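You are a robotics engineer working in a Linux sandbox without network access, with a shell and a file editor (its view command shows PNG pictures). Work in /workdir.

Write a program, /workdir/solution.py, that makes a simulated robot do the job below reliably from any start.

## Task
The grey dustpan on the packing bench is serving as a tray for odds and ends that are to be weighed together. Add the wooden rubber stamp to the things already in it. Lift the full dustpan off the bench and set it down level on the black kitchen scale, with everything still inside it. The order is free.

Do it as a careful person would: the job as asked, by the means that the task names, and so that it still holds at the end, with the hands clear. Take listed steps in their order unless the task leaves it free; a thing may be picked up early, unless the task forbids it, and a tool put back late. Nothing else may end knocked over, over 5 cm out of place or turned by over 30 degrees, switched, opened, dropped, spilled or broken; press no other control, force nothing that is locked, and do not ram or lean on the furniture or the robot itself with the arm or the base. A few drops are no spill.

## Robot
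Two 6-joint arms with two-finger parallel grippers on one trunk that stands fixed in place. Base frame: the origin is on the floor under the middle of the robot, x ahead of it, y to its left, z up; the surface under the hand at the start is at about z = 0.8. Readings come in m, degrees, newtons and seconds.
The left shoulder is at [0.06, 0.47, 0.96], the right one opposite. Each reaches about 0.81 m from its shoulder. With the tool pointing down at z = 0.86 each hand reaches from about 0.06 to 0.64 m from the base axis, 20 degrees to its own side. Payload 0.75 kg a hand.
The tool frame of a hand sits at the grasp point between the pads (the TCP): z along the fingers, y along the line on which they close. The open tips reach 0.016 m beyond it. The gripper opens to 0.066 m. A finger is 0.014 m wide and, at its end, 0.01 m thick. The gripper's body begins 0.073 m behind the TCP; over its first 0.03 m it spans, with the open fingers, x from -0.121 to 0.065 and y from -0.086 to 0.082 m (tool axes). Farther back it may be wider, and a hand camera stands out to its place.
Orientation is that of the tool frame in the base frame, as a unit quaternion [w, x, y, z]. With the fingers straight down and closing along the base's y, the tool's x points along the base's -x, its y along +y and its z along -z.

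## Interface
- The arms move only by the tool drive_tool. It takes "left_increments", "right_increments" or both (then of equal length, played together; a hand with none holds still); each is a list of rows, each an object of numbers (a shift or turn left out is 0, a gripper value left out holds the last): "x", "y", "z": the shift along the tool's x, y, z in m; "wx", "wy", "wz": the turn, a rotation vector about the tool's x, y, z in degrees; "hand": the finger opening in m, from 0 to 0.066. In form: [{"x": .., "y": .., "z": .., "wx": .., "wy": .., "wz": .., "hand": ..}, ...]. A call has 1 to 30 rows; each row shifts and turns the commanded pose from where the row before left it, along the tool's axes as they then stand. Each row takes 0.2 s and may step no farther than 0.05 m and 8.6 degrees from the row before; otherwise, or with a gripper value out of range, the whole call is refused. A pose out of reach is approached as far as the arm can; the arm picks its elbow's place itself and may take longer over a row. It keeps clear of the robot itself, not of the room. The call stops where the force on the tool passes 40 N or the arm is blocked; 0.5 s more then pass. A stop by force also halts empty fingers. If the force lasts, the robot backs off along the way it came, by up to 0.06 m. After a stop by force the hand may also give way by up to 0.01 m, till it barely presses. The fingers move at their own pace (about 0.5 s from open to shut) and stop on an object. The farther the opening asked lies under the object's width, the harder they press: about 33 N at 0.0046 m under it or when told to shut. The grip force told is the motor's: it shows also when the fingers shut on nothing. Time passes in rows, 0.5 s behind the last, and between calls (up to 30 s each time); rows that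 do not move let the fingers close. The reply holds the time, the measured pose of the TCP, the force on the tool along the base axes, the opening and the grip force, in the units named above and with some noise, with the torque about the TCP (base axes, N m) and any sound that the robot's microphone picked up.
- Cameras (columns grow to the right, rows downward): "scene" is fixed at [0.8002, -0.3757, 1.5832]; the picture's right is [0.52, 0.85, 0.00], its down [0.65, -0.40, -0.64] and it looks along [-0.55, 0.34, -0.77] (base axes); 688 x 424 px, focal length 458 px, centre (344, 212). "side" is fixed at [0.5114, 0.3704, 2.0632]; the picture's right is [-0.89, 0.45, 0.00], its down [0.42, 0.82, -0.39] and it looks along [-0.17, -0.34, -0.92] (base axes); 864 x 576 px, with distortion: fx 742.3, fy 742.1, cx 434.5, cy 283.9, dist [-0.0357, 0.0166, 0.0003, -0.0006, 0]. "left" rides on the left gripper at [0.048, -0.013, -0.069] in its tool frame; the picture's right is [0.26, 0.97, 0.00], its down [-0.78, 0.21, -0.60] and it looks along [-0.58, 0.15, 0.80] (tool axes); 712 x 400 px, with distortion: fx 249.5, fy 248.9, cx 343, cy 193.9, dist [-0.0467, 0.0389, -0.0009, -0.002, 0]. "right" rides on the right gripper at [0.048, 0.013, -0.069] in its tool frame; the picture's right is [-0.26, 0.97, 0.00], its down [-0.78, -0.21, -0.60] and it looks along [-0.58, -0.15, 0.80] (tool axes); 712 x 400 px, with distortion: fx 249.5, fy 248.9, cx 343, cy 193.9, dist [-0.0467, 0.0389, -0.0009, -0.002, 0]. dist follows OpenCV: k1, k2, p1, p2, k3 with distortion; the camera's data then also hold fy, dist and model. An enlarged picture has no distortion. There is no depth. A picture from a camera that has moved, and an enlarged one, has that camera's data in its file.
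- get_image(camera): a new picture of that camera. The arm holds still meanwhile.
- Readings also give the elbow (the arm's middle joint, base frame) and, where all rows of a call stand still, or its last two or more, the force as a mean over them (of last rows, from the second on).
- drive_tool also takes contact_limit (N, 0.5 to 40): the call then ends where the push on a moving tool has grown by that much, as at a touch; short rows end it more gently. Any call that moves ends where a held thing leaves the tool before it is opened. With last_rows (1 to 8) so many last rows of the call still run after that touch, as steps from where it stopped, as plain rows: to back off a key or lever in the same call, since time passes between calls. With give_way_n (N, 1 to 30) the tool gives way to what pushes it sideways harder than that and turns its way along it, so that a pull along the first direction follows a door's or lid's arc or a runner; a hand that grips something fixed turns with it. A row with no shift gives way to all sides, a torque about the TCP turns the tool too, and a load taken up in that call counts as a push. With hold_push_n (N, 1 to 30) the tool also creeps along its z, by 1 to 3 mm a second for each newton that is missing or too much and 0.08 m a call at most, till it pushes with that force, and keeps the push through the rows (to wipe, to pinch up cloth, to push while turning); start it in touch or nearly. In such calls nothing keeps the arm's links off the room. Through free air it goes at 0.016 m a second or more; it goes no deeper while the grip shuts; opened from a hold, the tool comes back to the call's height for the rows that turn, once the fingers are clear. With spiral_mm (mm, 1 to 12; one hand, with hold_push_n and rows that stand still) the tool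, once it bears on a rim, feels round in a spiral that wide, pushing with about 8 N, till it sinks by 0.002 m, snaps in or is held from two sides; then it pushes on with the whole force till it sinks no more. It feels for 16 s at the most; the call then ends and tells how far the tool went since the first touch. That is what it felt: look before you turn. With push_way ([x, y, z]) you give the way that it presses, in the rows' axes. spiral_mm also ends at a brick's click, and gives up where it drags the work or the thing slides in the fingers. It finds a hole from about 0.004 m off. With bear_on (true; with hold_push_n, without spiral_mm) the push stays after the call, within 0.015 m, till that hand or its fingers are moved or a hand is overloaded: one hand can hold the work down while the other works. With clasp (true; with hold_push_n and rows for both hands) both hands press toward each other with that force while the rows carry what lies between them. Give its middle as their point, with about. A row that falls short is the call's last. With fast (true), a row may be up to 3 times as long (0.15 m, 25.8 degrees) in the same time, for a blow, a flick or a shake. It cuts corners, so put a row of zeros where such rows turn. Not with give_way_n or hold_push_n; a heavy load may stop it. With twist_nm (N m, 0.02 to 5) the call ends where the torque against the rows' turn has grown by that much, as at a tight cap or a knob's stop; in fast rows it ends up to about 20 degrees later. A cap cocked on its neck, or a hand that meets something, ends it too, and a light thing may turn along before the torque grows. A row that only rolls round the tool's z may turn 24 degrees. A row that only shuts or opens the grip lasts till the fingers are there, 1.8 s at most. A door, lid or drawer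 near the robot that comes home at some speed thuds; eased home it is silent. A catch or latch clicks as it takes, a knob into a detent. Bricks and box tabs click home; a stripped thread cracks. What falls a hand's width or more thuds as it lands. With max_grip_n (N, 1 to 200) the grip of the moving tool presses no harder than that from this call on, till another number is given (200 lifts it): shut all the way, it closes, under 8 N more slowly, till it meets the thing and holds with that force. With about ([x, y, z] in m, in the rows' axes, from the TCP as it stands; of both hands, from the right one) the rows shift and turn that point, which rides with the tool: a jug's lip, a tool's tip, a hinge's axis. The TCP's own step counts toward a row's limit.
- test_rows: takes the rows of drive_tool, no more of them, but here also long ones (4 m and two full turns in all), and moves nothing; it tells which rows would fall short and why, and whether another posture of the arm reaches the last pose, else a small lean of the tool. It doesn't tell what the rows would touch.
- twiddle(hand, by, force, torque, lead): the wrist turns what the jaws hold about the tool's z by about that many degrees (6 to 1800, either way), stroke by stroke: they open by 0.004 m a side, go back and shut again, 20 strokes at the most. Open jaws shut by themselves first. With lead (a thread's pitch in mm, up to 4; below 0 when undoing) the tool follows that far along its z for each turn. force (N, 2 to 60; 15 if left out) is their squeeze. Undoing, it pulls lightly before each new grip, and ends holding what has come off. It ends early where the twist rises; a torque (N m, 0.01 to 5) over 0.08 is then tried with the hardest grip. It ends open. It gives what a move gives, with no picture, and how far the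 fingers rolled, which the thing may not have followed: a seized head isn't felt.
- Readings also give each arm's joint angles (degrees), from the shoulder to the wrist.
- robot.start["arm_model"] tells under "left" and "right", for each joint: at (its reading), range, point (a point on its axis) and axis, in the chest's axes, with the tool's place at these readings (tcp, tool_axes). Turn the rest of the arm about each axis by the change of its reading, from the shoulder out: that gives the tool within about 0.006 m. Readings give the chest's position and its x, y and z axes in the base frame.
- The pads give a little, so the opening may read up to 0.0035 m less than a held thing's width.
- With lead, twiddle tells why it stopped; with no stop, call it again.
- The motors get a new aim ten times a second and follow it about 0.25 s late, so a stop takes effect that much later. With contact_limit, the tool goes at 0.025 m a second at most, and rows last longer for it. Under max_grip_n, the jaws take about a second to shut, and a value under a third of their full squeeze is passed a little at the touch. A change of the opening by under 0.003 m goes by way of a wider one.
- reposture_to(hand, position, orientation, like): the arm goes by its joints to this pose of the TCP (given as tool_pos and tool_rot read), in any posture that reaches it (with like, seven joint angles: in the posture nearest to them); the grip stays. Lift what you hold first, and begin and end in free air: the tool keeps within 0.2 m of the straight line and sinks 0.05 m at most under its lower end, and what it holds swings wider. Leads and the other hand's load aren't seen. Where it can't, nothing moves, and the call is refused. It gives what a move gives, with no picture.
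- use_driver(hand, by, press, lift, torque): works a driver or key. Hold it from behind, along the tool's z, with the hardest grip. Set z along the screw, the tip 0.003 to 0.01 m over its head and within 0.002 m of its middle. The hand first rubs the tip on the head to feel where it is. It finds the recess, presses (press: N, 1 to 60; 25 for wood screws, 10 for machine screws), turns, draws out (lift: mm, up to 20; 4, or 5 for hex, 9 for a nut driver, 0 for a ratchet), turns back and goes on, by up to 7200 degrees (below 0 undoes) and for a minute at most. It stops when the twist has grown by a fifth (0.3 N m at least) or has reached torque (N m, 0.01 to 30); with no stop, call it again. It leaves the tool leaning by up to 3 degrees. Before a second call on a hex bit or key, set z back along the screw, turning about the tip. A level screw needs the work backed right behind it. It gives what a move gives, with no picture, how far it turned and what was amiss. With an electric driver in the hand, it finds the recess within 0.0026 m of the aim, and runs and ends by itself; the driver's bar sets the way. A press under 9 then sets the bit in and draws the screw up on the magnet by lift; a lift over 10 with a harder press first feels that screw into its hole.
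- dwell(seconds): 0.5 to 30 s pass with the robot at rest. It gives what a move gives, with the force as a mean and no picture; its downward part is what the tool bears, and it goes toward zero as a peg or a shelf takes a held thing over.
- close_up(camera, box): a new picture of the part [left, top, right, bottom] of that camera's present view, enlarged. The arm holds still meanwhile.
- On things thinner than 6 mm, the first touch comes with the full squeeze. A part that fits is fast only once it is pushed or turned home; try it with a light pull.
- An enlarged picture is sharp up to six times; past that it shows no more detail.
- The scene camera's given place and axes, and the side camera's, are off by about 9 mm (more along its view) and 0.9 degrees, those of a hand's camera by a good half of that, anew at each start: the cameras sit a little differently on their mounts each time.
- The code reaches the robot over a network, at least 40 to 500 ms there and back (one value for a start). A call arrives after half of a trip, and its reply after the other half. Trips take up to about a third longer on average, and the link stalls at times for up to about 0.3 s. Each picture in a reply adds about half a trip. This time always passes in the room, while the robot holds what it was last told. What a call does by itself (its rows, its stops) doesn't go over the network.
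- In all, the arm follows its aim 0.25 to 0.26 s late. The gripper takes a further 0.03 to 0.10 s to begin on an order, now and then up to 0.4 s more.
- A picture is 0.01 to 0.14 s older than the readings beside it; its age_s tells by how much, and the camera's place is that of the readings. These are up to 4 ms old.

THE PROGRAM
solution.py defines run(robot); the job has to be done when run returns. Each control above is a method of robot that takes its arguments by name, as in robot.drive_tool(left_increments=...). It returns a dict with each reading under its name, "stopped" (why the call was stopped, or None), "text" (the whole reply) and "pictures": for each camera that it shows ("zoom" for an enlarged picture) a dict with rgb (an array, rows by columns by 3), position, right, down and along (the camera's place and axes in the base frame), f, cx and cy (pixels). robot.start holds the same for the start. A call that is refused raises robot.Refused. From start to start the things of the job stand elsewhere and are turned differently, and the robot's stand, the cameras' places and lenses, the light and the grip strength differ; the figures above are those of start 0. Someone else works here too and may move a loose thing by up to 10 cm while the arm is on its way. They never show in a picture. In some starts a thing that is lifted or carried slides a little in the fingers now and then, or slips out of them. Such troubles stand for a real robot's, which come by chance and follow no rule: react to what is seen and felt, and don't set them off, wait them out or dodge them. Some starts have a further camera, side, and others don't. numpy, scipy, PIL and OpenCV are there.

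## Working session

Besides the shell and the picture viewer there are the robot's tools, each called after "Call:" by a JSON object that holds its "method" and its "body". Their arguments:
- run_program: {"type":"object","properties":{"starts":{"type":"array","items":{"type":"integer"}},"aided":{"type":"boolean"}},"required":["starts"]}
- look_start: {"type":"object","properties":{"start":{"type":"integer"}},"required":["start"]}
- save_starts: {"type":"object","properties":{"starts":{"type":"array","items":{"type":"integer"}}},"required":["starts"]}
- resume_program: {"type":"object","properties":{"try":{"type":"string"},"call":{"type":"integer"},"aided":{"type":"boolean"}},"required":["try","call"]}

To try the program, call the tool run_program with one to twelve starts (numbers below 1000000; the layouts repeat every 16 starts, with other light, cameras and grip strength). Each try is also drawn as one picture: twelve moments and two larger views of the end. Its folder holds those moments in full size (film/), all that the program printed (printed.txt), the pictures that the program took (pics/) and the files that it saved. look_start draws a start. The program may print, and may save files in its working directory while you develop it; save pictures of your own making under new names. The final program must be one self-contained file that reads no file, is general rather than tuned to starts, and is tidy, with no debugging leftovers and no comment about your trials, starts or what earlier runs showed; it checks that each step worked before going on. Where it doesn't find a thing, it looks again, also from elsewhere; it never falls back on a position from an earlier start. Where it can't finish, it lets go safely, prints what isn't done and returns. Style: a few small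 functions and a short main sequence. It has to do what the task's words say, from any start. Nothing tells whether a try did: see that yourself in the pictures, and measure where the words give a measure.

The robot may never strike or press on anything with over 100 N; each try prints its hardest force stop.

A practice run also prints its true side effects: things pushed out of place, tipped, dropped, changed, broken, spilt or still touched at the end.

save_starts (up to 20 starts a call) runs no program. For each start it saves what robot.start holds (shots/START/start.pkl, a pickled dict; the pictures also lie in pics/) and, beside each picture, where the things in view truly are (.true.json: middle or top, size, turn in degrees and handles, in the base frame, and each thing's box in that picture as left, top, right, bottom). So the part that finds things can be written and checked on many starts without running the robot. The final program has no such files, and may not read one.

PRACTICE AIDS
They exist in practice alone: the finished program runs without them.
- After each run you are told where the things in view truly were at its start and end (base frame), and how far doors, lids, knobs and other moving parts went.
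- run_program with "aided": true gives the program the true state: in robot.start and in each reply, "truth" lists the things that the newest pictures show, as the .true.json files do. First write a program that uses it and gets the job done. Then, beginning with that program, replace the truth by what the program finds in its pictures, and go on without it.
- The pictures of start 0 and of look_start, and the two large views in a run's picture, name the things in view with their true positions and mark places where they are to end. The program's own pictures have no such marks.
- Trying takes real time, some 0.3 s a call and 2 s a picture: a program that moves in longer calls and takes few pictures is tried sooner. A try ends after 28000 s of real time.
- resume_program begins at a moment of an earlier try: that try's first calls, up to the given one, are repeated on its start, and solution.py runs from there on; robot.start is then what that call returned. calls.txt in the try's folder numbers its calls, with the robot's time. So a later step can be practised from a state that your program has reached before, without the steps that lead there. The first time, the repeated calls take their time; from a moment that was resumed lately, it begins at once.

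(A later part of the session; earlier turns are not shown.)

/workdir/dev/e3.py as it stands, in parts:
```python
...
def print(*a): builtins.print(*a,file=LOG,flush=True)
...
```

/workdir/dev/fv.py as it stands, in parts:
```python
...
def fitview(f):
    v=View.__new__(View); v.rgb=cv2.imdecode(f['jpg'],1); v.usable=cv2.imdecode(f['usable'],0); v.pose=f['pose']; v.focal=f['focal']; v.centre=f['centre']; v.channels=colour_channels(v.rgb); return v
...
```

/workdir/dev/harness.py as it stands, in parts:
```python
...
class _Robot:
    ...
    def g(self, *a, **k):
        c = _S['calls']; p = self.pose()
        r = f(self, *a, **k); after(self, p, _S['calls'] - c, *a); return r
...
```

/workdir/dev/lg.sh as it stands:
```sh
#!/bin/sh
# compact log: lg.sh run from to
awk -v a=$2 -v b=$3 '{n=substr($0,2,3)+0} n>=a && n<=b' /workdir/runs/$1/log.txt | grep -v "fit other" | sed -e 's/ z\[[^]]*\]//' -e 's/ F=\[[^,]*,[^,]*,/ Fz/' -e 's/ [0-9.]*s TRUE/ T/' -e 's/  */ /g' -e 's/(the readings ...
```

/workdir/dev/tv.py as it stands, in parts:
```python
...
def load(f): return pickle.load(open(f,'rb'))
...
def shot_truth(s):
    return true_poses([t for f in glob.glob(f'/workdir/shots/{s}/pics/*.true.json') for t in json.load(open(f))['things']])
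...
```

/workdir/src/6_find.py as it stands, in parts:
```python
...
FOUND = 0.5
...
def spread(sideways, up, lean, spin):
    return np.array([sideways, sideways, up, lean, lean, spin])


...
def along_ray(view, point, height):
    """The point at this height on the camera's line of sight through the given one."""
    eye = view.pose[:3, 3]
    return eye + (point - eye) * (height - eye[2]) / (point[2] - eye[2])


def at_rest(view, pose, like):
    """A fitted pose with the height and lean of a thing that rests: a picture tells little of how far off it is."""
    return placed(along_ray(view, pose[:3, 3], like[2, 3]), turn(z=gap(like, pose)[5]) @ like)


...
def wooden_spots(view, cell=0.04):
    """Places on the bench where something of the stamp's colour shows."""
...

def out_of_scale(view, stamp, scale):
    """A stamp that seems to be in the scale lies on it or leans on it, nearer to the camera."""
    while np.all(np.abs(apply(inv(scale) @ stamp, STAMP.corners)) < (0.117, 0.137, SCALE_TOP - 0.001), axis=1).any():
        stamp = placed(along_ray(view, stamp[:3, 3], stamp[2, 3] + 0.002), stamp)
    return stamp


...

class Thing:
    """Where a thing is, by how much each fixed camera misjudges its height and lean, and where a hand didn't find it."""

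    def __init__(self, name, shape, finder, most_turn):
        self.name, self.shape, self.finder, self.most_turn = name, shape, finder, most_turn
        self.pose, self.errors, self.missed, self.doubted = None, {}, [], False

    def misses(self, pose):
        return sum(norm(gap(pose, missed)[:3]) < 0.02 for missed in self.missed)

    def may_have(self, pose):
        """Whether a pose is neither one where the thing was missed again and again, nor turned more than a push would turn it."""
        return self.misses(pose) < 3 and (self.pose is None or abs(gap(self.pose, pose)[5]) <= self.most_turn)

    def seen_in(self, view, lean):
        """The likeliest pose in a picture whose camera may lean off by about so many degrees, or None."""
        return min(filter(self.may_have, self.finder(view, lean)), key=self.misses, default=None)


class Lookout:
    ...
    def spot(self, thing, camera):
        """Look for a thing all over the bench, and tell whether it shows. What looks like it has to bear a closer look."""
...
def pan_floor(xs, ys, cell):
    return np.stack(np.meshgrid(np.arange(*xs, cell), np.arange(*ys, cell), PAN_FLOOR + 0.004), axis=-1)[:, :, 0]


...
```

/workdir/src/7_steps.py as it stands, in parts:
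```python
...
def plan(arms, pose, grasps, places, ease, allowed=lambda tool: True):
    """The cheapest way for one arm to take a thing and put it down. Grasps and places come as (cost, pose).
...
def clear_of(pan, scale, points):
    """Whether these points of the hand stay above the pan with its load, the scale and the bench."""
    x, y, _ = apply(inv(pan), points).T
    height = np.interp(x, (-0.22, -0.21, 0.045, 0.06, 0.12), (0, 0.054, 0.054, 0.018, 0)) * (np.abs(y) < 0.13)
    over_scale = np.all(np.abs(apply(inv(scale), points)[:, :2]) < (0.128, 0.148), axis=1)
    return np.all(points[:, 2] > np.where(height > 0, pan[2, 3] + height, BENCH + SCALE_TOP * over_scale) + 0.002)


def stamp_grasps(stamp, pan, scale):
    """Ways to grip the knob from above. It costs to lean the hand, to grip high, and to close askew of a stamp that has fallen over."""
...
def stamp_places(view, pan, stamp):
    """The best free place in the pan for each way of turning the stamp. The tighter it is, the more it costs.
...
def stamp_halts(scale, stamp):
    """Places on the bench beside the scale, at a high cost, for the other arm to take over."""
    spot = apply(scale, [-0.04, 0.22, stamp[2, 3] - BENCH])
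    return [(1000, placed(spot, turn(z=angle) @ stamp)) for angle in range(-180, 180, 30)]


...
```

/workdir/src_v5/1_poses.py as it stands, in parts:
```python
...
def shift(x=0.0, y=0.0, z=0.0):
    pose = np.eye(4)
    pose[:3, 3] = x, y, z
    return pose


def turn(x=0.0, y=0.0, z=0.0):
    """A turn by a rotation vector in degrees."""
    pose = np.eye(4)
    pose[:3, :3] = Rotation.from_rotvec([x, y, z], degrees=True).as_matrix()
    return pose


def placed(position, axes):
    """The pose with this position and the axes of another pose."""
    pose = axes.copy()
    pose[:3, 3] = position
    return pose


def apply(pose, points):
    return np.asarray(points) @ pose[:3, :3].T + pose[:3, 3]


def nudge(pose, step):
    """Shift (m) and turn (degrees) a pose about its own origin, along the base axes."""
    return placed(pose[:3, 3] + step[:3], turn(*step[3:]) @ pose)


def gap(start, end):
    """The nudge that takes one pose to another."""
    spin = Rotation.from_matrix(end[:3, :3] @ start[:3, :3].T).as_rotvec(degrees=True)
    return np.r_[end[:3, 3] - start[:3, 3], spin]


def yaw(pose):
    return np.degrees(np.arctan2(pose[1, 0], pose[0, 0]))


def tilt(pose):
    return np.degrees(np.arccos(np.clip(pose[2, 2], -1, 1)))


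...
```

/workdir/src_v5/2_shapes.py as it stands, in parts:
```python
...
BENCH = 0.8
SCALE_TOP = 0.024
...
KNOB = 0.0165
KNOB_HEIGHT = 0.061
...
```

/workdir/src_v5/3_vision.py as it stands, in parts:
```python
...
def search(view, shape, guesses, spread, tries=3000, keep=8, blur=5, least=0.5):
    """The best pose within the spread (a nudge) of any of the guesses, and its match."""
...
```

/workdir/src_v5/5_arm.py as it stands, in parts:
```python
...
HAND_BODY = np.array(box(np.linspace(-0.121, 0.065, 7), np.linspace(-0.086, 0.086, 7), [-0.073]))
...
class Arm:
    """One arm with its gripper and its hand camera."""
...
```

View /workdir/pics/a.png

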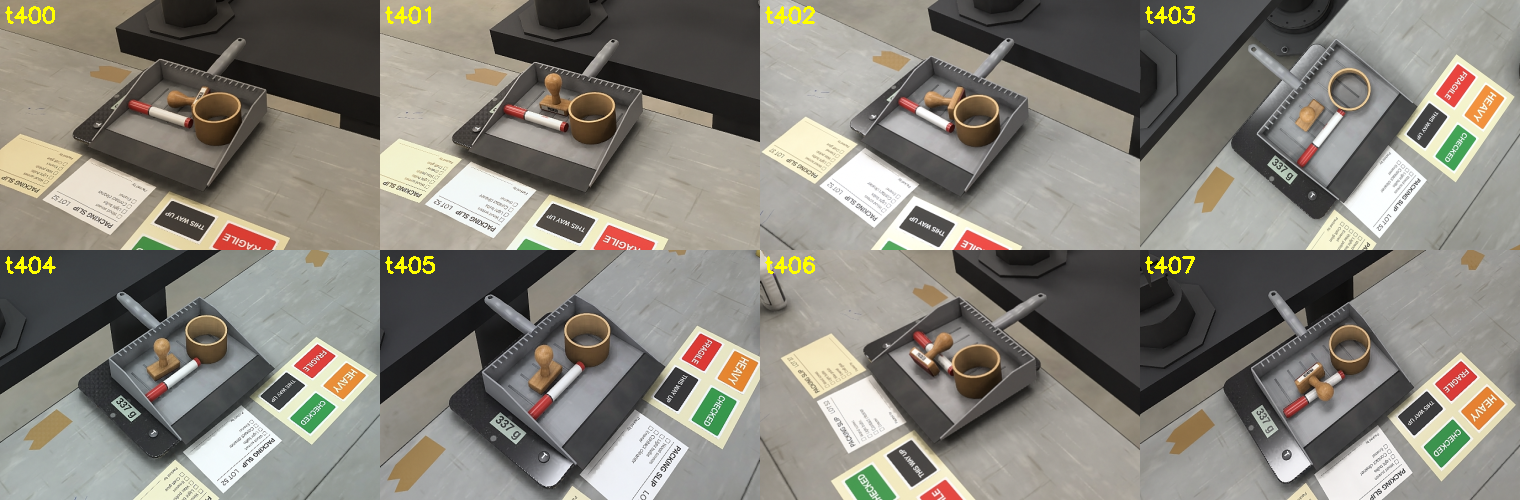

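```bash
cd /workdir; dev/lg.sh 039_start401 9 92 175 | grep -v "fit pan\|fit scale\|fit display" | cut -c1-170; echo; dev/lg.sh 039_start403 18 30 175| grep -v "fit pan\|fit scale"; echo; dev/lg.sh 039_start406 18 30 175| grep -v "fit pan\|fit scale"
```

```text
[ 9 7.0] fit stamp scene q=0.72 (459 -122 862 | 4.6 3.9 -165.0) T yaw 12.0 tilt 0 h[0.459, -0.114, 0.861]
[ 9 7.0] fit stamp scene q=0.54 (479 -116 813 | -12.8 105.1 20.2) T yaw 12.0 tilt 0 h[0.459, -0.114, 0.861]
[ 10 7.0] fit stamp scene q=0.72 (448 -129 848 | 3.7 2.6 -166.1) d[-10 -6 -13 2 -2 -1] T yaw 12.0 tilt 0 h[0.459, -0.114, 0.861]
[ 11 7.0] plan right tool (459 -121 861 | -4.6 -34.8 -14.5) -> (377 91 865 | 18.3 -31.7 58.1) place (377 91 865 | -0.0 -0.0 -91.2) 0.6s
[ 12 29.9] right grip 0.066 moved=[-0.8 -0.5 -1.7 0. -0.3 -0.1] w=0.0658 g=0.1 Fz 0.9]
[ 15 38.2] right move (409 -108 935 | -4.6 -34.8 -14.5) n=1 miss=[-0.5 5.2 4.7 0.4 -0.5 0.1] w=0.0658 g=0.0 Fz 5.9]
[ 16 38.2] fit stamp right q=0.68 (465 -100 861 | 0.1 5.3 -167.9) d[ 6 21 0 4 0 -2] T yaw 12.0 tilt 0 h[0.459, -0.114, 0.861]
[ 17 38.2] fit stamp scene q=0.71 (448 -129 848 | 4.2 3.2 -166.0) d[0 0 0 0 0 0] T yaw 12.0 tilt 0 h[0.459, -0.114, 0.861]
[ 17 38.2] fit stamp scene q=0.71 (448 -129 848 | 4.0 2.9 -166.0) d[0 0 0 0 0 0] T yaw 12.0 tilt 0 h[0.459, -0.114, 0.861]
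[ 19 44.8] right move (435 -92 906 | -4.6 -34.8 -14.5) n=2 miss=[ 1.4 -0.2 -0.9 -0.2 0.1 -0. ] w=0.0658 g=0.1 Fz 0.9]
[ 20 44.8] fit stamp right q=0.68 (462 -102 860 | 1.2 5.0 -167.9) d[-3 -2 -1 0 -1 0] T yaw 12.0 tilt 0 h[0.459, -0.114, 0.861]
[ 22 49.2] right move (446 -98 885 | -4.6 -34.8 -14.5) n=2 miss=[ 0.3 1.2 0.3 0.3 -0. 0. ] w=0.0658 g=0.1 Fz 5.1]
[ 23 49.2] fit stamp right q=0.67 (460 -103 861 | 0.8 5.4 -168.0) d[-2 -1 1 0 0 0] T yaw 12.0 tilt 0 h[0.459, -0.114, 0.861]
[ 24 52.6] right grip 0.066 moved=[-0.3 -2.4 -3.6 -0.5 0.1 -0. ] w=0.0658 g=0.1 Fz 4.5]
[ 26 55.4] right move (460 -103 861 | -4.6 -34.8 -14.5) n=2 miss=[ 0.2 0. -0.4 0.3 -0.1 0.2] w=0.0658 g=0.0 Fz 2.1]
[ 27 57.5] right grip 0 moved=[ 1.3 0.7 0.5 0.1 -0.2 -0.1] w=0.0298 g=22.6 Fz 2.6]
[ 28 57.5] fit stamp scene q=0.55 (442 -132 840 | 3.1 0.6 -166.8) d[-5 -3 -8 -1 0 -1] T yaw 12.0 tilt 0 h[0.46, -0.114, 0.861]
[ 28 57.5] fit stamp scene q=0.53 (448 -130 847 | 2.8 3.3 -166.2) d[ 0 -1 -1 0 1 0] T yaw 12.0 tilt 0 h[0.46, -0.114, 0.861]
[ 29 61.8] STOPPED stopped in row 5 (right hand): the held thing left the tool
[ 29 61.8] PRINT Looking again, since the right arm was stopped: stopped in row 5 (right hand): the held thing left the tool
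[ 30 63.3] right grip 0.025 moved=[ 0. 0. 0.1 0. -0. -0.1] w=0.0252 g=0.0 Fz -0.5]
[ 34 71.9] right move (240 -470 1130 | 0.0 -30.0 0.0) n=2 miss=[-2.7 -0.5 0.4 0.5 0.6 -0.5] w=0.0252 g=0.1 Fz -6.3]
[ 38 71.9] fit stamp scene q=0.72 (455 -119 858 | 2.9 -3.6 16.3) T yaw 14.0 tilt 0 h[0.459, -0.109, 0.861]
[ 38 71.9] fit stamp scene q=0.55 (481 -108 817 | -14.4 105.8 20.1) T yaw 14.0 tilt 0 h[0.459, -0.109, 0.861]
[ 39 71.9] fit stamp scene q=0.73 (443 -126 843 | 1.5 -2.8 15.3) d[-4 -1 -5 0 0 -1] T yaw 14.0 tilt 0 h[0.459, -0.109, 0.861]
[ 39 71.9] fit stamp scene q=0.73 (446 -124 847 | 1.6 -2.7 15.8) d[ 0 1 -1 0 0 0] T yaw 14.0 tilt 0 h[0.459, -0.109, 0.861]
[ 40 71.9] plan right tool (458 -116 861 | -4.6 -34.8 -14.5) -> (377 93 865 | 18.3 -31.7 58.1) place (377 93 865 | 0.0 0.0 90.8) 0.6s
[ 41 87.5] right grip 0.066 moved=[ 0.9 0.1 3.5 -0.3 -0.8 0.2] w=0.0656 g=0.0 Fz 4.1]
[ 44 95.7] right move (408 -102 935 | -4.6 -34.8 -14.5) n=1 miss=[ 0.5 4.1 5.5 0.3 -0.3 -0.1] w=0.0656 g=0.1 Fz 5.4]
[ 45 95.7] fit stamp right q=0.69 (464 -95 863 | 3.9 0.0 13.4) d[ 6 20 2 4 1 -2] T yaw 14.0 tilt 0 h[0.459, -0.109, 0.861]
[ 46 95.7] fit stamp scene q=0.72 (445 -124 846 | 1.9 -3.0 15.6) d[-2 -1 -2 0 0 0] T yaw 14.0 tilt 0 h[0.459, -0.109, 0.861]
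[ 46 95.7] fit stamp scene q=0.72 (446 -124 847 | 1.9 -2.7 15.7) d[-1 -1 -1 0 0 0] T yaw 14.0 tilt 0 h[0.459, -0.109, 0.861]
[ 48 103.0] right move (433 -87 908 | -4.6 -34.8 -14.5) n=2 miss=[ 0.8 0.9 -1.2 -0.1 -0.1 0.3] w=0.0656 g=0.0 Fz -0.2]
[ 49 103.0] fit stamp right q=0.68 (463 -97 860 | 3.9 -0.7 13.9) d[-1 -2 -3 0 -1 0] T yaw 14.0 tilt 0 h[0.459, -0.109, 0.861]
[ 51 108.1] right move (446 -93 884 | -4.6 -34.8 -14.5) n=2 miss=[ 0.4 0.7 -0.7 0.2 -0.1 -0.1] w=0.0656 g=0.1 Fz 4.1]
[ 52 108.1] fit stamp right q=0.68 (460 -97 861 | 3.9 -0.7 13.9) d[-2 0 1 0 0 0] T yaw 14.0 tilt 0 h[0.459, -0.109, 0.861]
[ 53 111.3] right grip 0.066 moved=[-0.2 -0.7 -1.3 0. 0.1 -0. ] w=0.0656 g=0.0 Fz 4.2]
[ 55 114.1] right move (460 -97 861 | -4.6 -34.8 -14.5) n=2 miss=[ 0.1 0.2 -0.4 -0.1 0. 0.1] w=0.0656 g=0.1 Fz 3.7]
[ 56 116.0] right grip 0 moved=[ 0.8 0.5 0.3 0.2 -0.2 -0.2] w=0.0299 g=23.2 Fz 1.6]
[ 57 116.0] fit stamp scene q=0.55 (442 -125 841 | 0.1 -2.0 15.2) d[-5 -2 -7 -2 0 -1] T yaw 14.0 tilt 0 h[0.459, -0.108, 0.861]
[ 57 116.0] fit stamp scene q=0.54 (446 -123 846 | 1.0 -2.3 15.5) d[-1 0 -2 -1 0 0] T yaw 14.0 tilt 0 h[0.459, -0.108, 0.861]
[ 58 120.5] STOPPED stopped in row 5 (right hand): the held thing left the tool
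[ 58 120.5] PRINT Looking again, since the right arm was stopped: stopped in row 5 (right hand): the held thing left the tool
[ 59 121.9] right grip 0.025 moved=[ 0.1 -0.1 0.1 0.1 -0.1 -0.1] w=0.0251 g=0.0 Fz 1.8]
[ 63 131.2] right move (240 -470 1130 | 0.0 -30.0 0.0) n=2 miss=[-1.9 0.3 -1.3 0.3 0.5 -0.3] w=0.0251 g=0.1 Fz -5.5]
[ 67 131.2] fit stamp scene q=0.74 (457 -102 849 | 0.9 -2.6 17.8) T yaw 16.0 tilt 0 h[0.467, -0.089, 0.861]
[ 67 131.2] fit stamp scene q=0.72 (435 -115 824 | 106.6 18.9 -102.6) T yaw 16.0 tilt 0 h[0.467, -0.089, 0.861]
[ 68 131.2] fit stamp scene q=0.74 (449 -106 840 | 1.0 -2.5 17.4) d[-6 -3 -8 -1 0 0] T yaw 16.0 tilt 0 h[0.467, -0.089, 0.861]
[ 68 131.2] fit stamp scene q=0.74 (453 -104 845 | 1.1 -2.5 17.3) d[-3 -1 -3 -1 0 0] T yaw 16.0 tilt 0 h[0.467, -0.089, 0.861]
[ 69 131.2] plan right tool (466 -95 861 | -4.6 -34.8 -14.5) -> (377 93 865 | 18.3 -31.7 58.1) place (377 93 865 | 0.0 0.0 92.8) 0.6s
[ 70 146.9] right grip 0.066 moved=[ 0.8 0. 3.5 -0.6 -0.9 0.1] w=0.0661 g=0.1 Fz -0.6]
[ 73 155.2] right move (416 -82 935 | -4.6 -34.8 -14.5) n=1 miss=[-1. 4.5 5.7 0.4 -0.2 0.1] w=0.0661 g=0.0 Fz 5.3]
[ 74 155.2] fit stamp right q=0.70 (473 -76 861 | 3.6 -0.7 15.5) d[ 7 20 0 4 0 -2] T yaw 16.0 tilt 0 h[0.467, -0.089, 0.861]
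[ 75 155.2] fit stamp scene q=0.73 (449 -106 841 | 1.0 -2.7 17.6) d[-6 -3 -7 -1 0 0] T yaw 16.0 tilt 0 h[0.467, -0.089, 0.861]
[ 75 155.2] fit stamp scene q=0.73 (453 -103 845 | 1.2 -2.5 17.2) d[-2 -1 -3 -1 0 -1] T yaw 16.0 tilt 0 h[0.467, -0.089, 0.861]
[ 77 162.3] right move (443 -68 906 | -4.6 -34.8 -14.5) n=2 miss=[ 2.3 1. -0.1 0. -0.2 -0.2] w=0.0661 g=0.0 Fz -0.1]
[ 78 162.3] fit stamp right q=0.70 (470 -77 860 | 3.7 -0.9 14.8) d[-4 -1 0 0 0 -1] T yaw 16.0 tilt 0 h[0.467, -0.089, 0.861]
[ 80 167.1] right move (453 -73 885 | -4.6 -34.8 -14.5) n=2 miss=[-0.1 0.3 -0.8 -0.1 0.2 0.1] w=0.0661 g=0.2 Fz 4.5]
[ 81 167.1] fit stamp right q=0.70 (468 -77 861 | 3.7 -0.6 14.7) d[-2 0 1 0 0 0] T yaw 16.0 tilt 0 h[0.467, -0.089, 0.861]
[ 82 170.5] right grip 0.066 moved=[-0.2 -1. -1.3 -0.2 0. -0.1] w=0.0661 g=0.2 Fz 4.7]
[ 84 173.3] right move (468 -77 861 | -4.6 -34.8 -14.5) n=2 miss=[ 0.9 0.1 -1.1 0. 0.1 0.1] w=0.0661 g=0.1 Fz 1.7]
[ 85 175.3] right grip 0 moved=[ 1.7 1. 0.9 0.3 -0.7 -0.1] w=0.0300 g=22.5 Fz 1.9]
[ 86 175.3] fit stamp scene q=0.56 (449 -105 839 | -0.4 -3.0 16.8) d[-6 -2 -9 -2 -1 -1] T yaw 16.0 tilt 1 h[0.468, -0.087, 0.861]
[ 86 175.3] fit stamp scene q=0.54 (456 -102 847 | 1.6 -2.5 16.9) d[ 0 0 -1 0 0 -1] T yaw 16.0 tilt 1 h[0.468, -0.087, 0.861]
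[ 88 180.4] right move (470 -76 933 | -4.2 -35.3 -14.7) n=2 miss=[-0.2 -1. -0.2 -0.1 0.2 -0. ] w=0.0300 g=22.7 Fz -9.7]
[ 90 183.7] right move (444 -156 933 | 2.4 -35.3 -12.6) n=2 miss=[ 0.4 0.2 4. 0.5 -0.3 0.4] w=0.0300 g=23.0 Fz -1.5]
[ 90 183.7] FAULT drop [ 0.44 -0.175 0.933] True
[ 92 186.7] PRINT Looking again, since the stamp slipped out of the fingers.

[ 18 38.1] fit stamp right q=0.69 (479 -96 868 | 1.5 -0.6 77.1) d[12 1 7 1 0 -4] T yaw 81.0 tilt 0 h[0.468, -0.102, 0.861]
[ 19 38.1] fit stamp side q=0.72 (467 -94 841 | 0.0 0.3 81.5) d[0 0 0 0 0 0] T yaw 81.0 tilt 0 h[0.468, -0.102, 0.861]
[ 19 38.1] fit stamp side q=0.72 (467 -94 841 | 0.1 0.2 81.5) d[0 0 0 0 0 0] T yaw 81.0 tilt 0 h[0.468, -0.102, 0.861]
[ 20 43.1] right move (452 -123 907 | 17.7 -42.6 42.6) n=1 miss=[-1.5 2.6 -0.1 0.3 -0.1 0.5] w=0.0658 g=0.1 Fz 2.7]
[ 21 43.1] fit stamp right q=0.68 (477 -98 865 | 1.2 -0.6 76.5) d[-3 -2 -2 0 0 -1] T yaw 81.0 tilt 0 h[0.468, -0.102, 0.861]
[ 22 46.3] right move (462 -113 887 | 17.7 -42.6 42.6) n=1 miss=[ 1.2 -1.6 0.4 -0.4 -0. -0.2] w=0.0658 g=0.0 Fz 4.1]
[ 23 46.3] fit stamp right q=0.62 (474 -99 866 | 1.2 0.0 75.9) d[-2 -1 0 0 0 -1] T yaw 81.0 tilt 0 h[0.468, -0.102, 0.861]
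[ 24 49.0] right grip 0.066 moved=[ 1.1 0.7 0.3 -0.1 -0.1 -0.1] w=0.0658 g=0.0 Fz 2.9]
[ 25 50.4] right move (474 -99 866 | 17.7 -42.6 42.6) n=1 miss=[-0.7 -1. -0.7 0.1 0.2 -0.3] w=0.0658 g=0.0 Fz 6.2]
[ 26 52.2] right grip 0 moved=[ 0.6 2. 0.3 0.4 -0.1 0. ] w=0.0298 g=25.9 Fz 4.2]
[ 27 52.2] fit stamp side q=0.06 (467 -77 842 | 0.1 -0.1 69.9) d[ 1 17 0 0 0 -12] T yaw 81.0 tilt 1 h[0.468, -0.102, 0.861]
[ 27 52.2] fit stamp side q=0.05 (470 -77 841 | 0.1 -0.1 80.9) d[ 3 17 0 0 0 -1] T yaw 81.0 tilt 1 h[0.468, -0.102, 0.861]
[ 28 56.4] STOPPED stopped in row 5 (right hand): the held thing left the tool
[ 28 56.4] PRINT Looking again, since the right arm was stopped: stopped in row 5 (right hand): the held thing left the tool
[ 29 57.5] right grip 0.0252 moved=[ 0.2 -0.3 0. -0.2 -0.3 0.1] w=0.0251 g=0.1 Fz 0.8]

[ 18 37.8] right move (382 -131 897 | 20.9 -36.2 57.5) n=1 miss=[-1.4 -2. -0.7 0.2 -0. -0. ] w=0.0660 g=0.0 Fz 5.0]
[ 19 37.8] fit stamp right q=0.68 (400 -102 857 | 0.5 4.0 104.2) d[ 0 -2 2 0 0 -1] T yaw -75.0 tilt 0 h[0.396, -0.109, 0.861]
[ 20 40.9] right move (390 -119 880 | 20.9 -36.2 57.5) n=1 miss=[ 0.1 1.3 1. -0.4 0.1 0. ] w=0.0660 g=0.2 Fz 5.0]
[ 21 40.9] fit stamp right q=0.67 (399 -103 857 | 0.5 3.7 103.9) d[ 0 -1 0 0 0 0] T yaw -75.0 tilt 0 h[0.396, -0.109, 0.861]
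[ 22 43.5] right grip 0.066 moved=[ 0.3 0.7 0.2 0.1 -0.1 0. ] w=0.0660 g=0.1 Fz 5.4]
[ 23 45.1] right move (399 -103 857 | 20.9 -36.2 57.5) n=1 miss=[ 0.8 1.1 -0.1 0. -0.4 0.2] w=0.0660 g=0.0 Fz 5.7]
[ 24 46.9] right grip 0 moved=[ 1.2 0.1 0.2 0.1 -0. -0.4] w=0.0301 g=24.1 Fz 5.3]
[ 25 46.9] fit stamp scene q=0.67 (405 -132 846 | -0.7 -1.5 104.6) d[-2 -7 -9 -1 0 1] T yaw -75.0 tilt 0 h[0.399, -0.11, 0.861]
[ 25 46.9] fit stamp scene q=0.67 (408 -127 853 | -0.4 -1.5 104.2) d[ 1 -2 -2 -1 0 1] T yaw -75.0 tilt 0 h[0.399, -0.11, 0.861]
[ 26 50.9] STOPPED stopped in row 5 (right hand): the held thing left the tool
[ 26 50.9] PRINT Looking again, since the right arm was stopped: stopped in row 5 (right hand): the held thing left the tool
[ 27 52.9] right grip 0.0251 moved=[-0.4 0.8 0.5 0.1 0.1 0. ] w=0.0253 g=0.0 Fz 2.9]
[ 30 59.2] right move (240 -470 1130 | 0.0 -30.0 0.0) n=1 miss=[-1.7 -1.7 -4.7 1.2 -0. 0.3] w=0.0253 g=0.0 Fz -6.3]
```

```bash
cd /workdir; dev/lg.sh 039_start400 31 47 175 | grep "fit stamp" | cut -c1-170; echo; dev/lg.sh 039_start406 55 112 175 | grep "fit stamp s" | cut -c1-170; cat dev/lib.py | head -40
```

```text
[ 38 65.5] fit stamp scene q=0.31 (411 176 868 | -3.5 -1.9 3.0) T yaw -148.0 tilt 60 h[0.347, -0.171, 0.842]
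[ 38 65.5] fit stamp scene q=0.60 (324 -188 816 | 66.5 71.7 -72.1) T yaw -148.0 tilt 60 h[0.347, -0.171, 0.842]
[ 39 65.5] fit stamp scene q=0.39 (353 -169 843 | 81.3 76.6 -61.8) d[ 9 5 9 -3 0 -3] T yaw -148.0 tilt 60 h[0.347, -0.171, 0.842]
[ 39 65.5] fit stamp scene q=0.34 (344 -176 834 | 82.9 79.3 -59.8) d[-1 -1 0 0 0 -2] T yaw -148.0 tilt 60 h[0.347, -0.171, 0.842]
[ 39 65.5] fit stamp scene q=0.31 (402 175 860 | 1.1 -4.1 -179.0) T yaw -148.0 tilt 60 h[0.347, -0.171, 0.842]
[ 39 65.5] fit stamp scene q=0.37 (373 169 816 | 137.5 14.3 -108.3) T yaw -148.0 tilt 60 h[0.347, -0.171, 0.842]
[ 40 65.5] fit stamp side q=0.57 (305 -137 854 | 4.0 0.8 30.5) T yaw -148.0 tilt 60 h[0.347, -0.171, 0.842]
[ 40 65.5] fit stamp side q=0.66 (331 -177 815 | 70.4 21.3 27.1) T yaw -148.0 tilt 60 h[0.347, -0.171, 0.842]
[ 41 65.5] fit stamp side q=0.46 (329 -174 804 | 87.9 24.4 24.6) d[ -2 3 -37 0 0 -1] T yaw -148.0 tilt 60 h[0.347, -0.171, 0.842]
[ 41 65.5] fit stamp side q=0.52 (593 -39 860 | -5.9 6.7 86.8) T yaw -148.0 tilt 60 h[0.347, -0.171, 0.842]
[ 41 65.5] fit stamp side q=0.44 (590 -82 820 | 82.8 79.1 -64.8) T yaw -148.0 tilt 60 h[0.347, -0.171, 0.842]
[ 42 65.5] fit stamp side q=0.39 (612 -63 839 | -0.9 -0.8 89.2) d[ 20 -24 -22 0 -1 2] T yaw -148.0 tilt 60 h[0.347, -0.171, 0.842]
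[ 42 65.5] fit stamp side q=0.33 (263 -519 862 | 2.8 5.1 93.5) T yaw -148.0 tilt 60 h[0.347, -0.171, 0.842]
[ 42 65.5] fit stamp side q=0.33 (394 243 816 | -120.0 40.5 85.8) T yaw -148.0 tilt 60 h[0.347, -0.171, 0.842]
[ 45 101.2] fit stamp right q=0.46 (341 -155 838 | 8.2 -1.5 27.3) T yaw -148.0 tilt 60 h[0.347, -0.171, 0.842]
[ 45 101.2] fit stamp right q=0.65 (362 -186 818 | 56.6 15.1 31.1) T yaw -148.0 tilt 60 h[0.347, -0.171, 0.842]

[ 62 110.1] fit stamp scene q=0.27 (422 -74 866 | -0.6 -0.2 53.8) T yaw 51.0 tilt 89 h[0.371, -0.038, 0.816]
[ 62 110.1] fit stamp scene q=0.66 (382 -53 810 | -120.9 26.3 99.3) T yaw 51.0 tilt 89 h[0.371, -0.038, 0.816]
[ 63 110.1] fit stamp scene q=0.66 (378 -57 804 | -117.3 27.1 100.2) d[-4 -3 -7 6 5 -2] T yaw 51.0 tilt 89 h[0.371, -0.038, 0.816]
[ 63 110.1] fit stamp scene q=0.57 (381 -52 810 | -127.7 25.8 98.3) d[-1 1 -1 0 0 3] T yaw 51.0 tilt 89 h[0.371, -0.038, 0.816]
[ 75 139.2] fit stamp scene q=0.26 (421 -76 864 | -0.4 -0.3 53.7) T yaw 51.0 tilt 89 h[0.371, -0.038, 0.816]
[ 75 139.2] fit stamp scene q=0.66 (382 -54 810 | -121.2 26.1 98.9) T yaw 51.0 tilt 89 h[0.371, -0.038, 0.816]
[ 76 139.2] fit stamp scene q=0.67 (378 -57 804 | -117.6 26.8 100.1) d[-4 -3 -6 6 5 -2] T yaw 51.0 tilt 89 h[0.371, -0.038, 0.816]
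[ 76 139.2] fit stamp scene q=0.58 (381 -53 810 | -127.6 26.0 98.3) d[-1 1 -1 0 0 3] T yaw 51.0 tilt 89 h[0.371, -0.038, 0.816]
[ 89 169.7] fit stamp scene q=0.26 (421 -74 866 | -0.9 -0.1 53.5) T yaw 51.0 tilt 89 h[0.371, -0.038, 0.816]
[ 89 169.7] fit stamp scene q=0.67 (383 -52 812 | -121.3 26.3 99.2) T yaw 51.0 tilt 89 h[0.371, -0.038, 0.816]
[ 90 169.7] fit stamp scene q=0.67 (378 -57 804 | -117.4 26.8 100.2) d[-4 -3 -6 6 5 -2] T yaw 51.0 tilt 89 h[0.371, -0.038, 0.816]
[ 90 169.7] fit stamp scene q=0.57 (381 -53 809 | -127.7 25.9 98.4) d[-1 1 -1 0 0 3] T yaw 51.0 tilt 89 h[0.371, -0.038, 0.816]
[102 199.0] fit stamp scene q=0.26 (423 -75 866 | 0.3 0.6 54.0) T yaw 51.0 tilt 89 h[0.371, -0.038, 0.816]
[102 199.0] fit stamp scene q=0.66 (381 -54 809 | 43.5 -96.3 -99.0) T yaw 51.0 tilt 89 h[0.371, -0.038, 0.816]
[103 199.0] fit stamp side q=0.61 (617 -40 865 | -5.1 -4.2 89.3) T yaw 51.0 tilt 89 h[0.371, -0.038, 0.816]
[103 199.0] fit stamp side q=0.67 (363 -41 807 | 47.4 -100.9 -93.5) T yaw 51.0 tilt 89 h[0.371, -0.038, 0.816]
[104 199.0] fit stamp side q=0.49 (621 -58 864 | -2.6 -0.7 89.7) d[ 3 -19 3 -1 -2 0] T yaw 51.0 tilt 89 h[0.371, -0.038, 0.816]
[104 199.0] fit stamp side q=0.50 (371 -42 854 | -7.7 -1.4 140.4) T yaw 51.0 tilt 89 h[0.371, -0.038, 0.816]
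[104 199.0] fit stamp side q=0.67 (363 -41 807 | 47.4 -100.9 -93.5) T yaw 51.0 tilt 89 h[0.371, -0.038, 0.816]
[105 199.0] fit stamp side q=0.68 (360 -40 792 | 45.0 -95.6 -98.7) d[ -4 1 -24 1 1 -1] T yaw 51.0 tilt 89 h[0.371, -0.038, 0.816]
[112 229.7] fit stamp scene q=0.66 (376 -59 800 | 46.1 -96.2 -96.9) d[ 15 -14 -10 -2 1 1] T yaw 51.0 tilt 89 h[0.371, -0.038, 0.816]
[112 229.7] fit stamp scene q=0.65 (381 -53 809 | 47.5 -96.0 -98.7) d[20 -8 -2 0 0 1] T yaw 51.0 tilt 89 h[0.371, -0.038, 0.816]
import pickle,glob,sys,json,time,os
for f in sorted(glob.glob('/workdir/src/*.py')): exec(compile(open(f).read(),f,'exec'))
exec('\n'.join(l for l in open('/workdir/dev/tv.py').read().split('\n') if not l.startswith("for f in ('geom'")))
```

```bash
cd /workdir; python3 - <<'E'
p='src/6_find.py'; s=open(p).read()
old=s[s.index('def out_of_scale'):s.index('class Thing')]
new='''def beside(scale, points):
    """How far points lie outside the scale's outline; below zero they are inside."""
    return (np.abs(apply(inv(scale), points)[..., :2]) - (0.12, 0.14)).max(axis=-1)


def out_of_scale(view, stamp, scale):
    """A stamp that seems to be in the scale lies on it, nearer to the camera."""
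    corners = apply(stamp, STAMP.corners)
    if np.any((beside(scale, corners) < -0.004) & (corners[:, 2] < BENCH + SCALE_TOP - 0.004)):
        return out_of_scale(view, placed(along_ray(view, stamp[:3, 3], stamp[2, 3] + 0.004), stamp), scale)
    return stamp


def fallen(height, way):
    """Poses of a stamp that has fallen over in this way, with its neck at this height."""
    return [shift(z=height) @ turn(z=a) @ way @ shift(z=0.03) for a in range(0, 360, 30)]


def find_stamp(view, lean, scale):
    """The stamp may stand, lie on a long side or on an end, or lean on the scale's edge, and one can look like another.
    All poses that fit are given, the likeliest first."""
    anywhere, found = wooden_spots(view), []
    at_edge = [spot for spot in anywhere if abs(beside(scale, spot)) < 0.04]
    cases = ((0.07, anywhere, [shift(z=KNOB_HEIGHT) @ turn(z=a) for a in range(0, 180, 30)]),
             (0, anywhere, fallen(KNOB, turn(x=90))),
             (-0.02, anywhere, fallen(0.024, turn(y=105))),
             (-0.02, at_edge, fallen(0.026, turn(x=60)) + fallen(0.035, turn(y=80)) + fallen(0.03, turn(x=118))))
    for favour, spots, ways in cases:
        guesses = [shift(*spot[:2], BENCH) @ way for spot in spots for way in ways]
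        pose, quality = search(view, STAMP, guesses, spread(0.025, 0.01, 2 + 2 * lean, 15), tries=500, keep=12, blur=3, least=1)
        if quality > FOUND:
            found.append((quality + favour, at_rest(view, pose, min(guesses, key=lambda guess: norm(gap(guess, pose)[3:])))))
    return [out_of_scale(view, pose, scale) for _, pose in sorted(found, key=lambda entry: -entry[0])]


'''
s=s.replace(old,new)
s=s.replace('''        return sum(norm(gap(pose, missed)[:3]) < 0.02 for missed in self.missed)''','''        return sum(np.all(np.abs(gap(pose, missed)) < spread(0.02, 0.02, 15, 30)) for missed in self.missed)''')
open(p,'w').write(s)
p='src/7_steps.py'; s=open(p).read()
s=s.replace('''    over_scale = np.all(np.abs(apply(inv(scale), points)[:, :2]) < (0.128, 0.148), axis=1)
''','''    over_scale = beside(scale, points) < 0.008
''')
open(p,'w').write(s)
E
cat > dev/t60.py <<'E'
# offline: the stamp finder on all wide views with truth
exec(open('/workdir/dev/fv.py').read().split("if __name__")[0])
from multiprocessing import Pool
def jobs():
    J=[]
    for d in sorted(glob.glob('/workdir/runs/0[23]*/fits.pkl')):
        if not any(d.split('/')[-2].startswith(p) for p in sys.argv[1:]): continue
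        F=load(d); seen=set()
        for i,f in enumerate(F):
            if f['shape']!='stamp' or f['tag'] not in('scene','side') or abs(f['spread'][0]-0.025)>1e-9 or f['call'] in seen: continue
            seen.add(f['call'])
            t=[t for t in f['truth'] if t['name']=='rubber stamp' and 'handles' in t]
            sc=[g for g in F[:i] if g['shape']=='scale' and g['q']>0.5]
            if not t or not sc or cv2.imdecode(f['usable'],0)[20:-20,20:-20].min()==0: continue
            J.append((d.split('/')[-2],f,t[0],sc[-1]))
    return J
def one(j):
    name,f,t,sc=j; v=fitview(f)
    scale=at_rest(fitview(sc),sc['fit'],shift(z=BENCH)@turn(z=yaw(sc['fit'])))
    t0=time.process_time(); P=find_stamp(v,1,scale); dt=time.process_time()-t0
    h=np.array(t['handles'][0])
    return f"{name} {f['call']:3d} {f['tag']:5s} true z{h[2]*1e3:.0f} tilt {t.get('tilt')} | "+' '.join('[%.0f %.0f t%.0f]'%(norm(p[:2,3]-h[:2])*1e3,(p[2,3]-h[2])*1e3,tilt(p)) for p in P)+f' {dt:.1f}s', bool(P) and norm(P[0][:2,3]-h[:2])<0.035 and abs(P[0][2,3]-h[2])<0.012 and abs(tilt(P[0])-t.get('tilt',0))<12, t.get('tilt',0)>5 or h[2]>0.87
if __name__=='__main__':
    cv2.setNumThreads(1)
    J=jobs(); print(len(J))
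    with Pool(os.cpu_count()) as p: R=p.map(one,J)
    for l,ok,odd in R:
        if not ok or odd: print('ok ' if ok else 'BAD',l)
    print(sum(r[1] for r in R),len(R))
E
nproc; time OMP_NUM_THREADS=1 python3 dev/t60.py 027 028 03
```

```text
2
90
BAD 027_start112  45 scene true z819 tilt 89 |  5.5s
BAD 027_start112  46 side  true z819 tilt 89 | [39 42 t0] [17 -2 t90] 6.5s
BAD 027_start112  92 scene true z819 tilt 90 |  6.8s
BAD 027_start112  93 side  true z819 tilt 90 | [35 42 t0] [17 -2 t90] [18 -3 t105] 7.1s
BAD 027_start112 148 scene true z843 tilt 90 |  6.7s
ok  027_start112 149 side  true z843 tilt 90 | [14 -6 t90] [26 38 t0] 7.6s
BAD 027_start143 261 scene true z860 tilt 72 | [23 -23 t90] [19 -20 t105] 7.1s
BAD 028_start307   9 scene true z861 tilt 0 | [36 0 t0] [79 -45 t105] [56 -21 t80] 7.9s
ok  030_start321  38 scene true z816 tilt 89 | [9 1 t90] [333 45 t0] [9 0 t105] [8 -0 t118] 6.4s
BAD 030_start321 117 scene true z836 tilt 73 | [25 -19 t90] 6.3s
BAD 030_start321 120 side  true z836 tilt 73 | [6 -19 t90] [11 25 t0] [6 -20 t105] 5.4s
ok  030_start324  38 scene true z816 tilt 89 | [11 1 t90] [12 0 t105] 4.6s
ok  030_start324  56 scene true z816 tilt 89 | [11 1 t90] [11 0 t105] 5.8s
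BAD 030_start324  95 scene true z836 tilt 71 | [27 -19 t90] [129 -20 t105] 6.3s
BAD 030_start324  98 side  true z836 tilt 71 | [4 -19 t90] [19 25 t0] [4 -20 t105] 6.2s
BAD 030_start324 191 scene true z860 tilt 72 | [19 -23 t90] 7.8s
BAD 030_start324 193 side  true z860 tilt 72 | [9 -23 t90] [14 21 t0] [9 -20 t105] 5.0s
ok  030_start327  39 side  true z817 tilt 88 | [12 -0 t90] [12 -1 t105] 5.0s
ok  030_start332  38 scene true z816 tilt 89 | [2 1 t90] [4 -0 t118] 8.4s
ok  030_start332  58 scene true z816 tilt 89 | [2 1 t90] [1 -0 t118] 8.1s
ok  030_start332  82 scene true z816 tilt 89 | [3 1 t90] 6.8s
ok  030_start332 108 scene true z816 tilt 89 | [1 5 t90] 7.2s
ok  030_start332 132 scene true z817 tilt 89 | [2 -0 t90] [14 23 t80] [3 -1 t105] 5.5s
ok  030_start334  38 scene true z816 tilt 89 | [10 1 t90] [9 0 t105] 3.4s
ok  031_start332  37 scene true z817 tilt 88 | [2 -0 t90] [2 -1 t105] [2 -1 t118] 4.4s
ok  031_start332  74 scene true z816 tilt 89 | [3 1 t90] [56 0 t105] 5.4s
ok  039_start400  38 scene true z842 tilt 60 | [5 3 t60] [4 -2 t105] 4.0s
BAD 039_start400  40 side  true z842 tilt 60 | [17 -5 t90] [21 15 t60] [52 39 t0] [21 -2 t105] 5.3s
ok  039_start400  59 scene true z842 tilt 60 | [5 3 t60] [4 -2 t105] [5 -5 t90] 4.4s
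BAD 039_start400  61 side  true z842 tilt 60 | [17 -5 t90] [21 -1 t60] [52 39 t0] 5.7s
ok  039_start401  99 scene true z816 tilt 89 | [8 1 t90] [9 0 t105] 4.1s
ok  039_start402  38 scene true z816 tilt 108 | [15 0 t105] [39 45 t0] [16 24 t80] 5.6s
ok  039_start402  64 scene true z817 tilt 89 | [14 -0 t90] [15 -1 t105] 3.9s
ok  039_start403  65 side  true z885 tilt 0 | [7 -4 t0] 4.2s
ok  039_start406  62 scene true z816 tilt 89 | [18 1 t90] [18 0 t105] 3.4s
ok  039_start406  75 scene true z816 tilt 89 | [18 1 t90] [18 0 t105] 3.3s
ok  039_start406  89 scene true z816 tilt 89 | [18 1 t90] [18 0 t105] 3.3s
ok  039_start406 102 scene true z816 tilt 89 | [18 1 t90] [18 0 t105] 3.3s
BAD 039_start406 103 side  true z816 tilt 89 | [246 45 t0] [7 1 t90] [8 0 t105] 3.3s
ok  039_start406 119 scene true z816 tilt 89 | [18 1 t90] [18 0 t105] 3.3s
BAD 039_start406 120 side  true z816 tilt 89 | [247 45 t0] [7 1 t90] [8 0 t105] 3.3s
ok  039_start407  38 scene true z816 tilt 89 | [11 1 t90] [11 0 t105] 3.3s
73 90
real	4m17.584s
user	7m58.327s
sys	0m9.825s
```

```bash
cd /workdir; cat dev/t43.py | head -30
```

```text
# planned stamp place vs true load, with the true poses, for all shots
exec(open('/workdir/dev/lib.py').read())
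from multiprocessing import Pool
if len(sys.argv)>1: exec(open(sys.argv[1]).read())
def dist_load(p): return np.minimum(norm(p-[0,0.06],axis=-1)-0.042, norm(p-np.stack([np.full(p.shape[:-1],0.025),np.clip(p[...,1],-0.11,0.01)],-1),axis=-1)-0.009)
def clearance(pan,place):
    p=apply(inv(pan)@place,rounded_box(0.0315,0.0152,0.0035,[0]))[:,:2]; p=np.r_[p,(p+np.roll(p,1,0))/2]
    return dist_load(p).min()
def room_in_pan(view,pan,cell=0.002):
    floor = pan_floor((-0.044, 0.072), (-0.076, 0.12), cell)
    free=dist_load(floor[...,:2])>0
    return floor, cell * ndimage.distance_transform_edt(np.pad(free, 1))[1:-1, 1:-1]
class R: pass
def job(s):
    S=load(f'/workdir/shots/{s}/start.pkl'); r=R(); r.start=S
    P=shot_truth(s)
    if not all(k in P for k in('pan','scale','stamp')): return (s,'?')
    arms=[Arm(r,'right'),Arm(r,'left')]; pan,scale,stamp=P['pan'],P['scale'],P['stamp']
    places=stamp_places(None,pan,stamp)
    arm,grasp,place=plan(arms,stamp,stamp_grasps(stamp,pan,scale),places+stamp_halts(scale,stamp),0.07,lambda tool: clear_of(pan,scale,apply(tool,HAND_BODY)))
    c=[c for c,p in places if p is place]
    rel=inv(pan)@place
    return s%16,s,arm.side[0],'cost %.0f'%c[0] if c else 'halt','best %.0f'%min(c for c,p in places),'clear %.0f'%(1e3*clearance(pan,place)),(rel[:2,3]*1e3).round().tolist(),'yaw %.0f'%yaw(rel),'turn %.0f'%gap(stamp,place)[5],'pitch %.0f'%(180-tilt(stamp@grasp)),'slack %.0f %.0f'%(1e3*arm.slack(stamp@grasp),1e3*arm.slack(place@grasp))
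if __name__=='__main__':
    for r in sorted(Pool(2).map(job,range(32)),key=lambda r:r[:2] if len(r)>2 else (99,r[0])): print(*r)
```

```bash
cd /workdir; cat > dev/t61.py <<'E'
# how often a stamp lying anywhere between scale and pan has a plan
exec(open('/workdir/dev/lib.py').read())
from multiprocessing import Pool
def dist_load(p): return np.minimum(norm(p-[0,0.06],axis=-1)-0.042, norm(p-np.stack([np.full(p.shape[:-1],0.025),np.clip(p[...,1],-0.11,0.01)],-1),axis=-1)-0.009)
def room_in_pan(view,pan,cell=0.002):
    floor = pan_floor((-0.07, 0.072), (-0.09, 0.12), cell)
    free=dist_load(floor[...,:2])>0
    return floor, cell * ndimage.distance_transform_edt(np.pad(free, 1))[1:-1, 1:-1]
class R: pass
FULL=OPEN_FINGERS.copy()
def job(k):
    global OPEN_FINGERS
    s=(0,2,3,4)[k%4]
    S=load(f'/workdir/shots/{s}/start.pkl'); r=R(); r.start=S
    P=shot_truth(s); rng=np.random.default_rng(k)
    arms=[Arm(r,'right'),Arm(r,'left')]; pan,scale=P['pan'],P['scale']
    while True:
        way=(KNOB,turn(x=90)) if rng.random()<0.8 else (0.024,turn(y=105))
        st=shift(pan[0,3]+rng.uniform(-0.12,0.12),pan[1,3]-rng.uniform(0.12,0.3),BENCH)@turn(z=rng.uniform(0,360))@fallen(*way)[0]
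        c=apply(st,STAMP.corners); q=apply(inv(pan),c)
        if beside(scale,c).min()>0 and q[:,1].max()<-0.123: break
    out=[]
    for narrow in (0,0.008,0.012):
        OPEN_FINGERS=FULL-np.sign(FULL)*[0,narrow,0]
        g=stamp_grasps(st,pan,scale)
        if not g: out.append('nograsp'); continue
        try:
            arm,grasp,place=plan(arms,st,g,stamp_places(None,pan,st)+stamp_halts(scale,st),0.07,lambda tool: clear_of(pan,scale,apply(tool,HAND_BODY)))
            out.append('ok' if (inv(pan)@place)[1,3]>-0.12 else 'halt'); break
        except Setback: out.append('noreach')
    return out,s,'knob-scale %.0f knob-pan %.0f'%(1e3*beside(scale,st[:3,3]),1e3*(pan[1,3]-0.1225-st[1,3])),'x %.0f'%(1e3*st[0,3]),'axis',st[:3,2].round(1)
if __name__=='__main__':
    Rr=Pool(2).map(job,range(100))
    for r in Rr:
        if r[0]!=['ok']: print(*r)
E
time OMP_NUM_THREADS=1 python3 dev/t61.py
```

```text
['halt'] 3 knob-scale 132 knob-pan 43 x 434 axis [0.7 0.7 0. ]
['halt'] 4 knob-scale 33 knob-pan 142 x 575 axis [ 1.  -0.2  0. ]
['halt'] 4 knob-scale 86 knob-pan 88 x 534 axis [ 0.3 -1.   0. ]
['halt'] 4 knob-scale 100 knob-pan 75 x 563 axis [ 0.4 -0.9  0. ]
['halt'] 0 knob-scale 66 knob-pan 109 x 417 axis [1.  0.1 0. ]
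['halt'] 2 knob-scale 153 knob-pan 22 x 535 axis [0.5 0.9 0. ]
['halt'] 3 knob-scale 88 knob-pan 86 x 476 axis [ 0.5  0.8 -0.3]
['halt'] 4 knob-scale 92 knob-pan 83 x 584 axis [ 0.9 -0.4  0. ]
['halt'] 0 knob-scale 45 knob-pan 130 x 521 axis [ 0.9  0.2 -0.3]
['halt'] 0 knob-scale 122 knob-pan 52 x 444 axis [0.9 0.4 0. ]
['halt'] 4 knob-scale 40 knob-pan 162 x 585 axis [ 0.7 -0.7  0. ]
['halt'] 0 knob-scale 107 knob-pan 67 x 527 axis [0.8 0.5 0. ]
['halt'] 4 knob-scale 44 knob-pan 130 x 414 axis [1.  0.1 0. ]
['halt'] 4 knob-scale 69 knob-pan 105 x 529 axis [ 0.6 -0.8  0. ]
['halt'] 4 knob-scale 75 knob-pan 100 x 508 axis [-0.1 -1.   0. ]
['halt'] 4 knob-scale 22 knob-pan 153 x 501 axis [-0.3 -0.9  0. ]
['noreach', 'noreach', 'noreach'] 3 knob-scale 125 knob-pan 49 x 570 axis [ 1.  -0.3  0. ]
['noreach', 'noreach', 'halt'] 3 knob-scale 151 knob-pan 24 x 532 axis [0.9 0.5 0. ]
['nograsp', 'halt'] 2 knob-scale 148 knob-pan 26 x 488 axis [0.9 0.5 0. ]
['halt'] 3 knob-scale 134 knob-pan 40 x 564 axis [ 1.  -0.1 -0.3]
['halt'] 3 knob-scale 87 knob-pan 87 x 394 axis [0.7 0.7 0. ]
['halt'] 3 knob-scale 110 knob-pan 65 x 508 axis [0.5 0.9 0. ]
['halt'] 4 knob-scale 108 knob-pan 67 x 570 axis [ 0.8 -0.6 -0.3]
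real	0m18.609s
user	0m34.287s
sys	0m1.310s
```

```bash
cd /workdir; python3 - <<'E'
s=open('dev/t61.py').read()
a=s.index("    out=[]"); b=s.index("    return out,s")
s=s[:a]+'''    out=[]; st0=st
    for n in range(5):
        g=stamp_grasps(st,pan,scale)
        if not g: out.append('nograsp'); break
        try:
            arm,grasp,place=plan(arms,st,g,stamp_places(None,pan,st)+stamp_halts(scale,st),0.07,lambda tool: clear_of(pan,scale,apply(tool,HAND_BODY)))
            if (inv(pan)@place)[1,3]>-0.12: out.append('ok'); break
            out.append('halt-%s(%.0f)'%(arm.side[0],np.degrees(np.arctan2(place[1,2],place[0,2])))); st=nudge(place,rng.normal(size=6)*[0.005,0.005,0,0,0,5])
        except Setback: out.append('noreach'); break
    st=st0
'''+s[b:].replace("range(100)","range(240)").replace("r[0]!=['ok']","r[0][-1]!='ok' or len(r[0])>2")+"    print(sum(r[0][-1]=='ok' for r in Rr),sum(r[0]==['ok'] for r in Rr),len(Rr))\n"
open('dev/t62.py','w').write(s)
E
time OMP_NUM_THREADS=1 python3 dev/t62.py
```

```text
['noreach'] 3 knob-scale 125 knob-pan 49 x 570 axis [ 1.  -0.3  0. ]
['noreach'] 3 knob-scale 151 knob-pan 24 x 532 axis [0.9 0.5 0. ]
['nograsp'] 2 knob-scale 148 knob-pan 26 x 488 axis [0.9 0.5 0. ]
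['halt-r(18)', 'halt-r(-43)', 'ok'] 3 knob-scale 155 knob-pan 19 x 561 axis [ 0.2  0.9 -0.3]
['nograsp'] 3 knob-scale 152 knob-pan 22 x 474 axis [1.  0.3 0. ]
['noreach'] 4 knob-scale 103 knob-pan 72 x 540 axis [-0.8  0.6  0. ]
['nograsp'] 4 knob-scale 28 knob-pan 147 x 435 axis [ 1.  -0.1  0. ]
['noreach'] 4 knob-scale 114 knob-pan 60 x 554 axis [-0.5  0.9  0. ]
233 184 240
real	0m51.508s
user	1m37.520s
sys	0m2.964s
```

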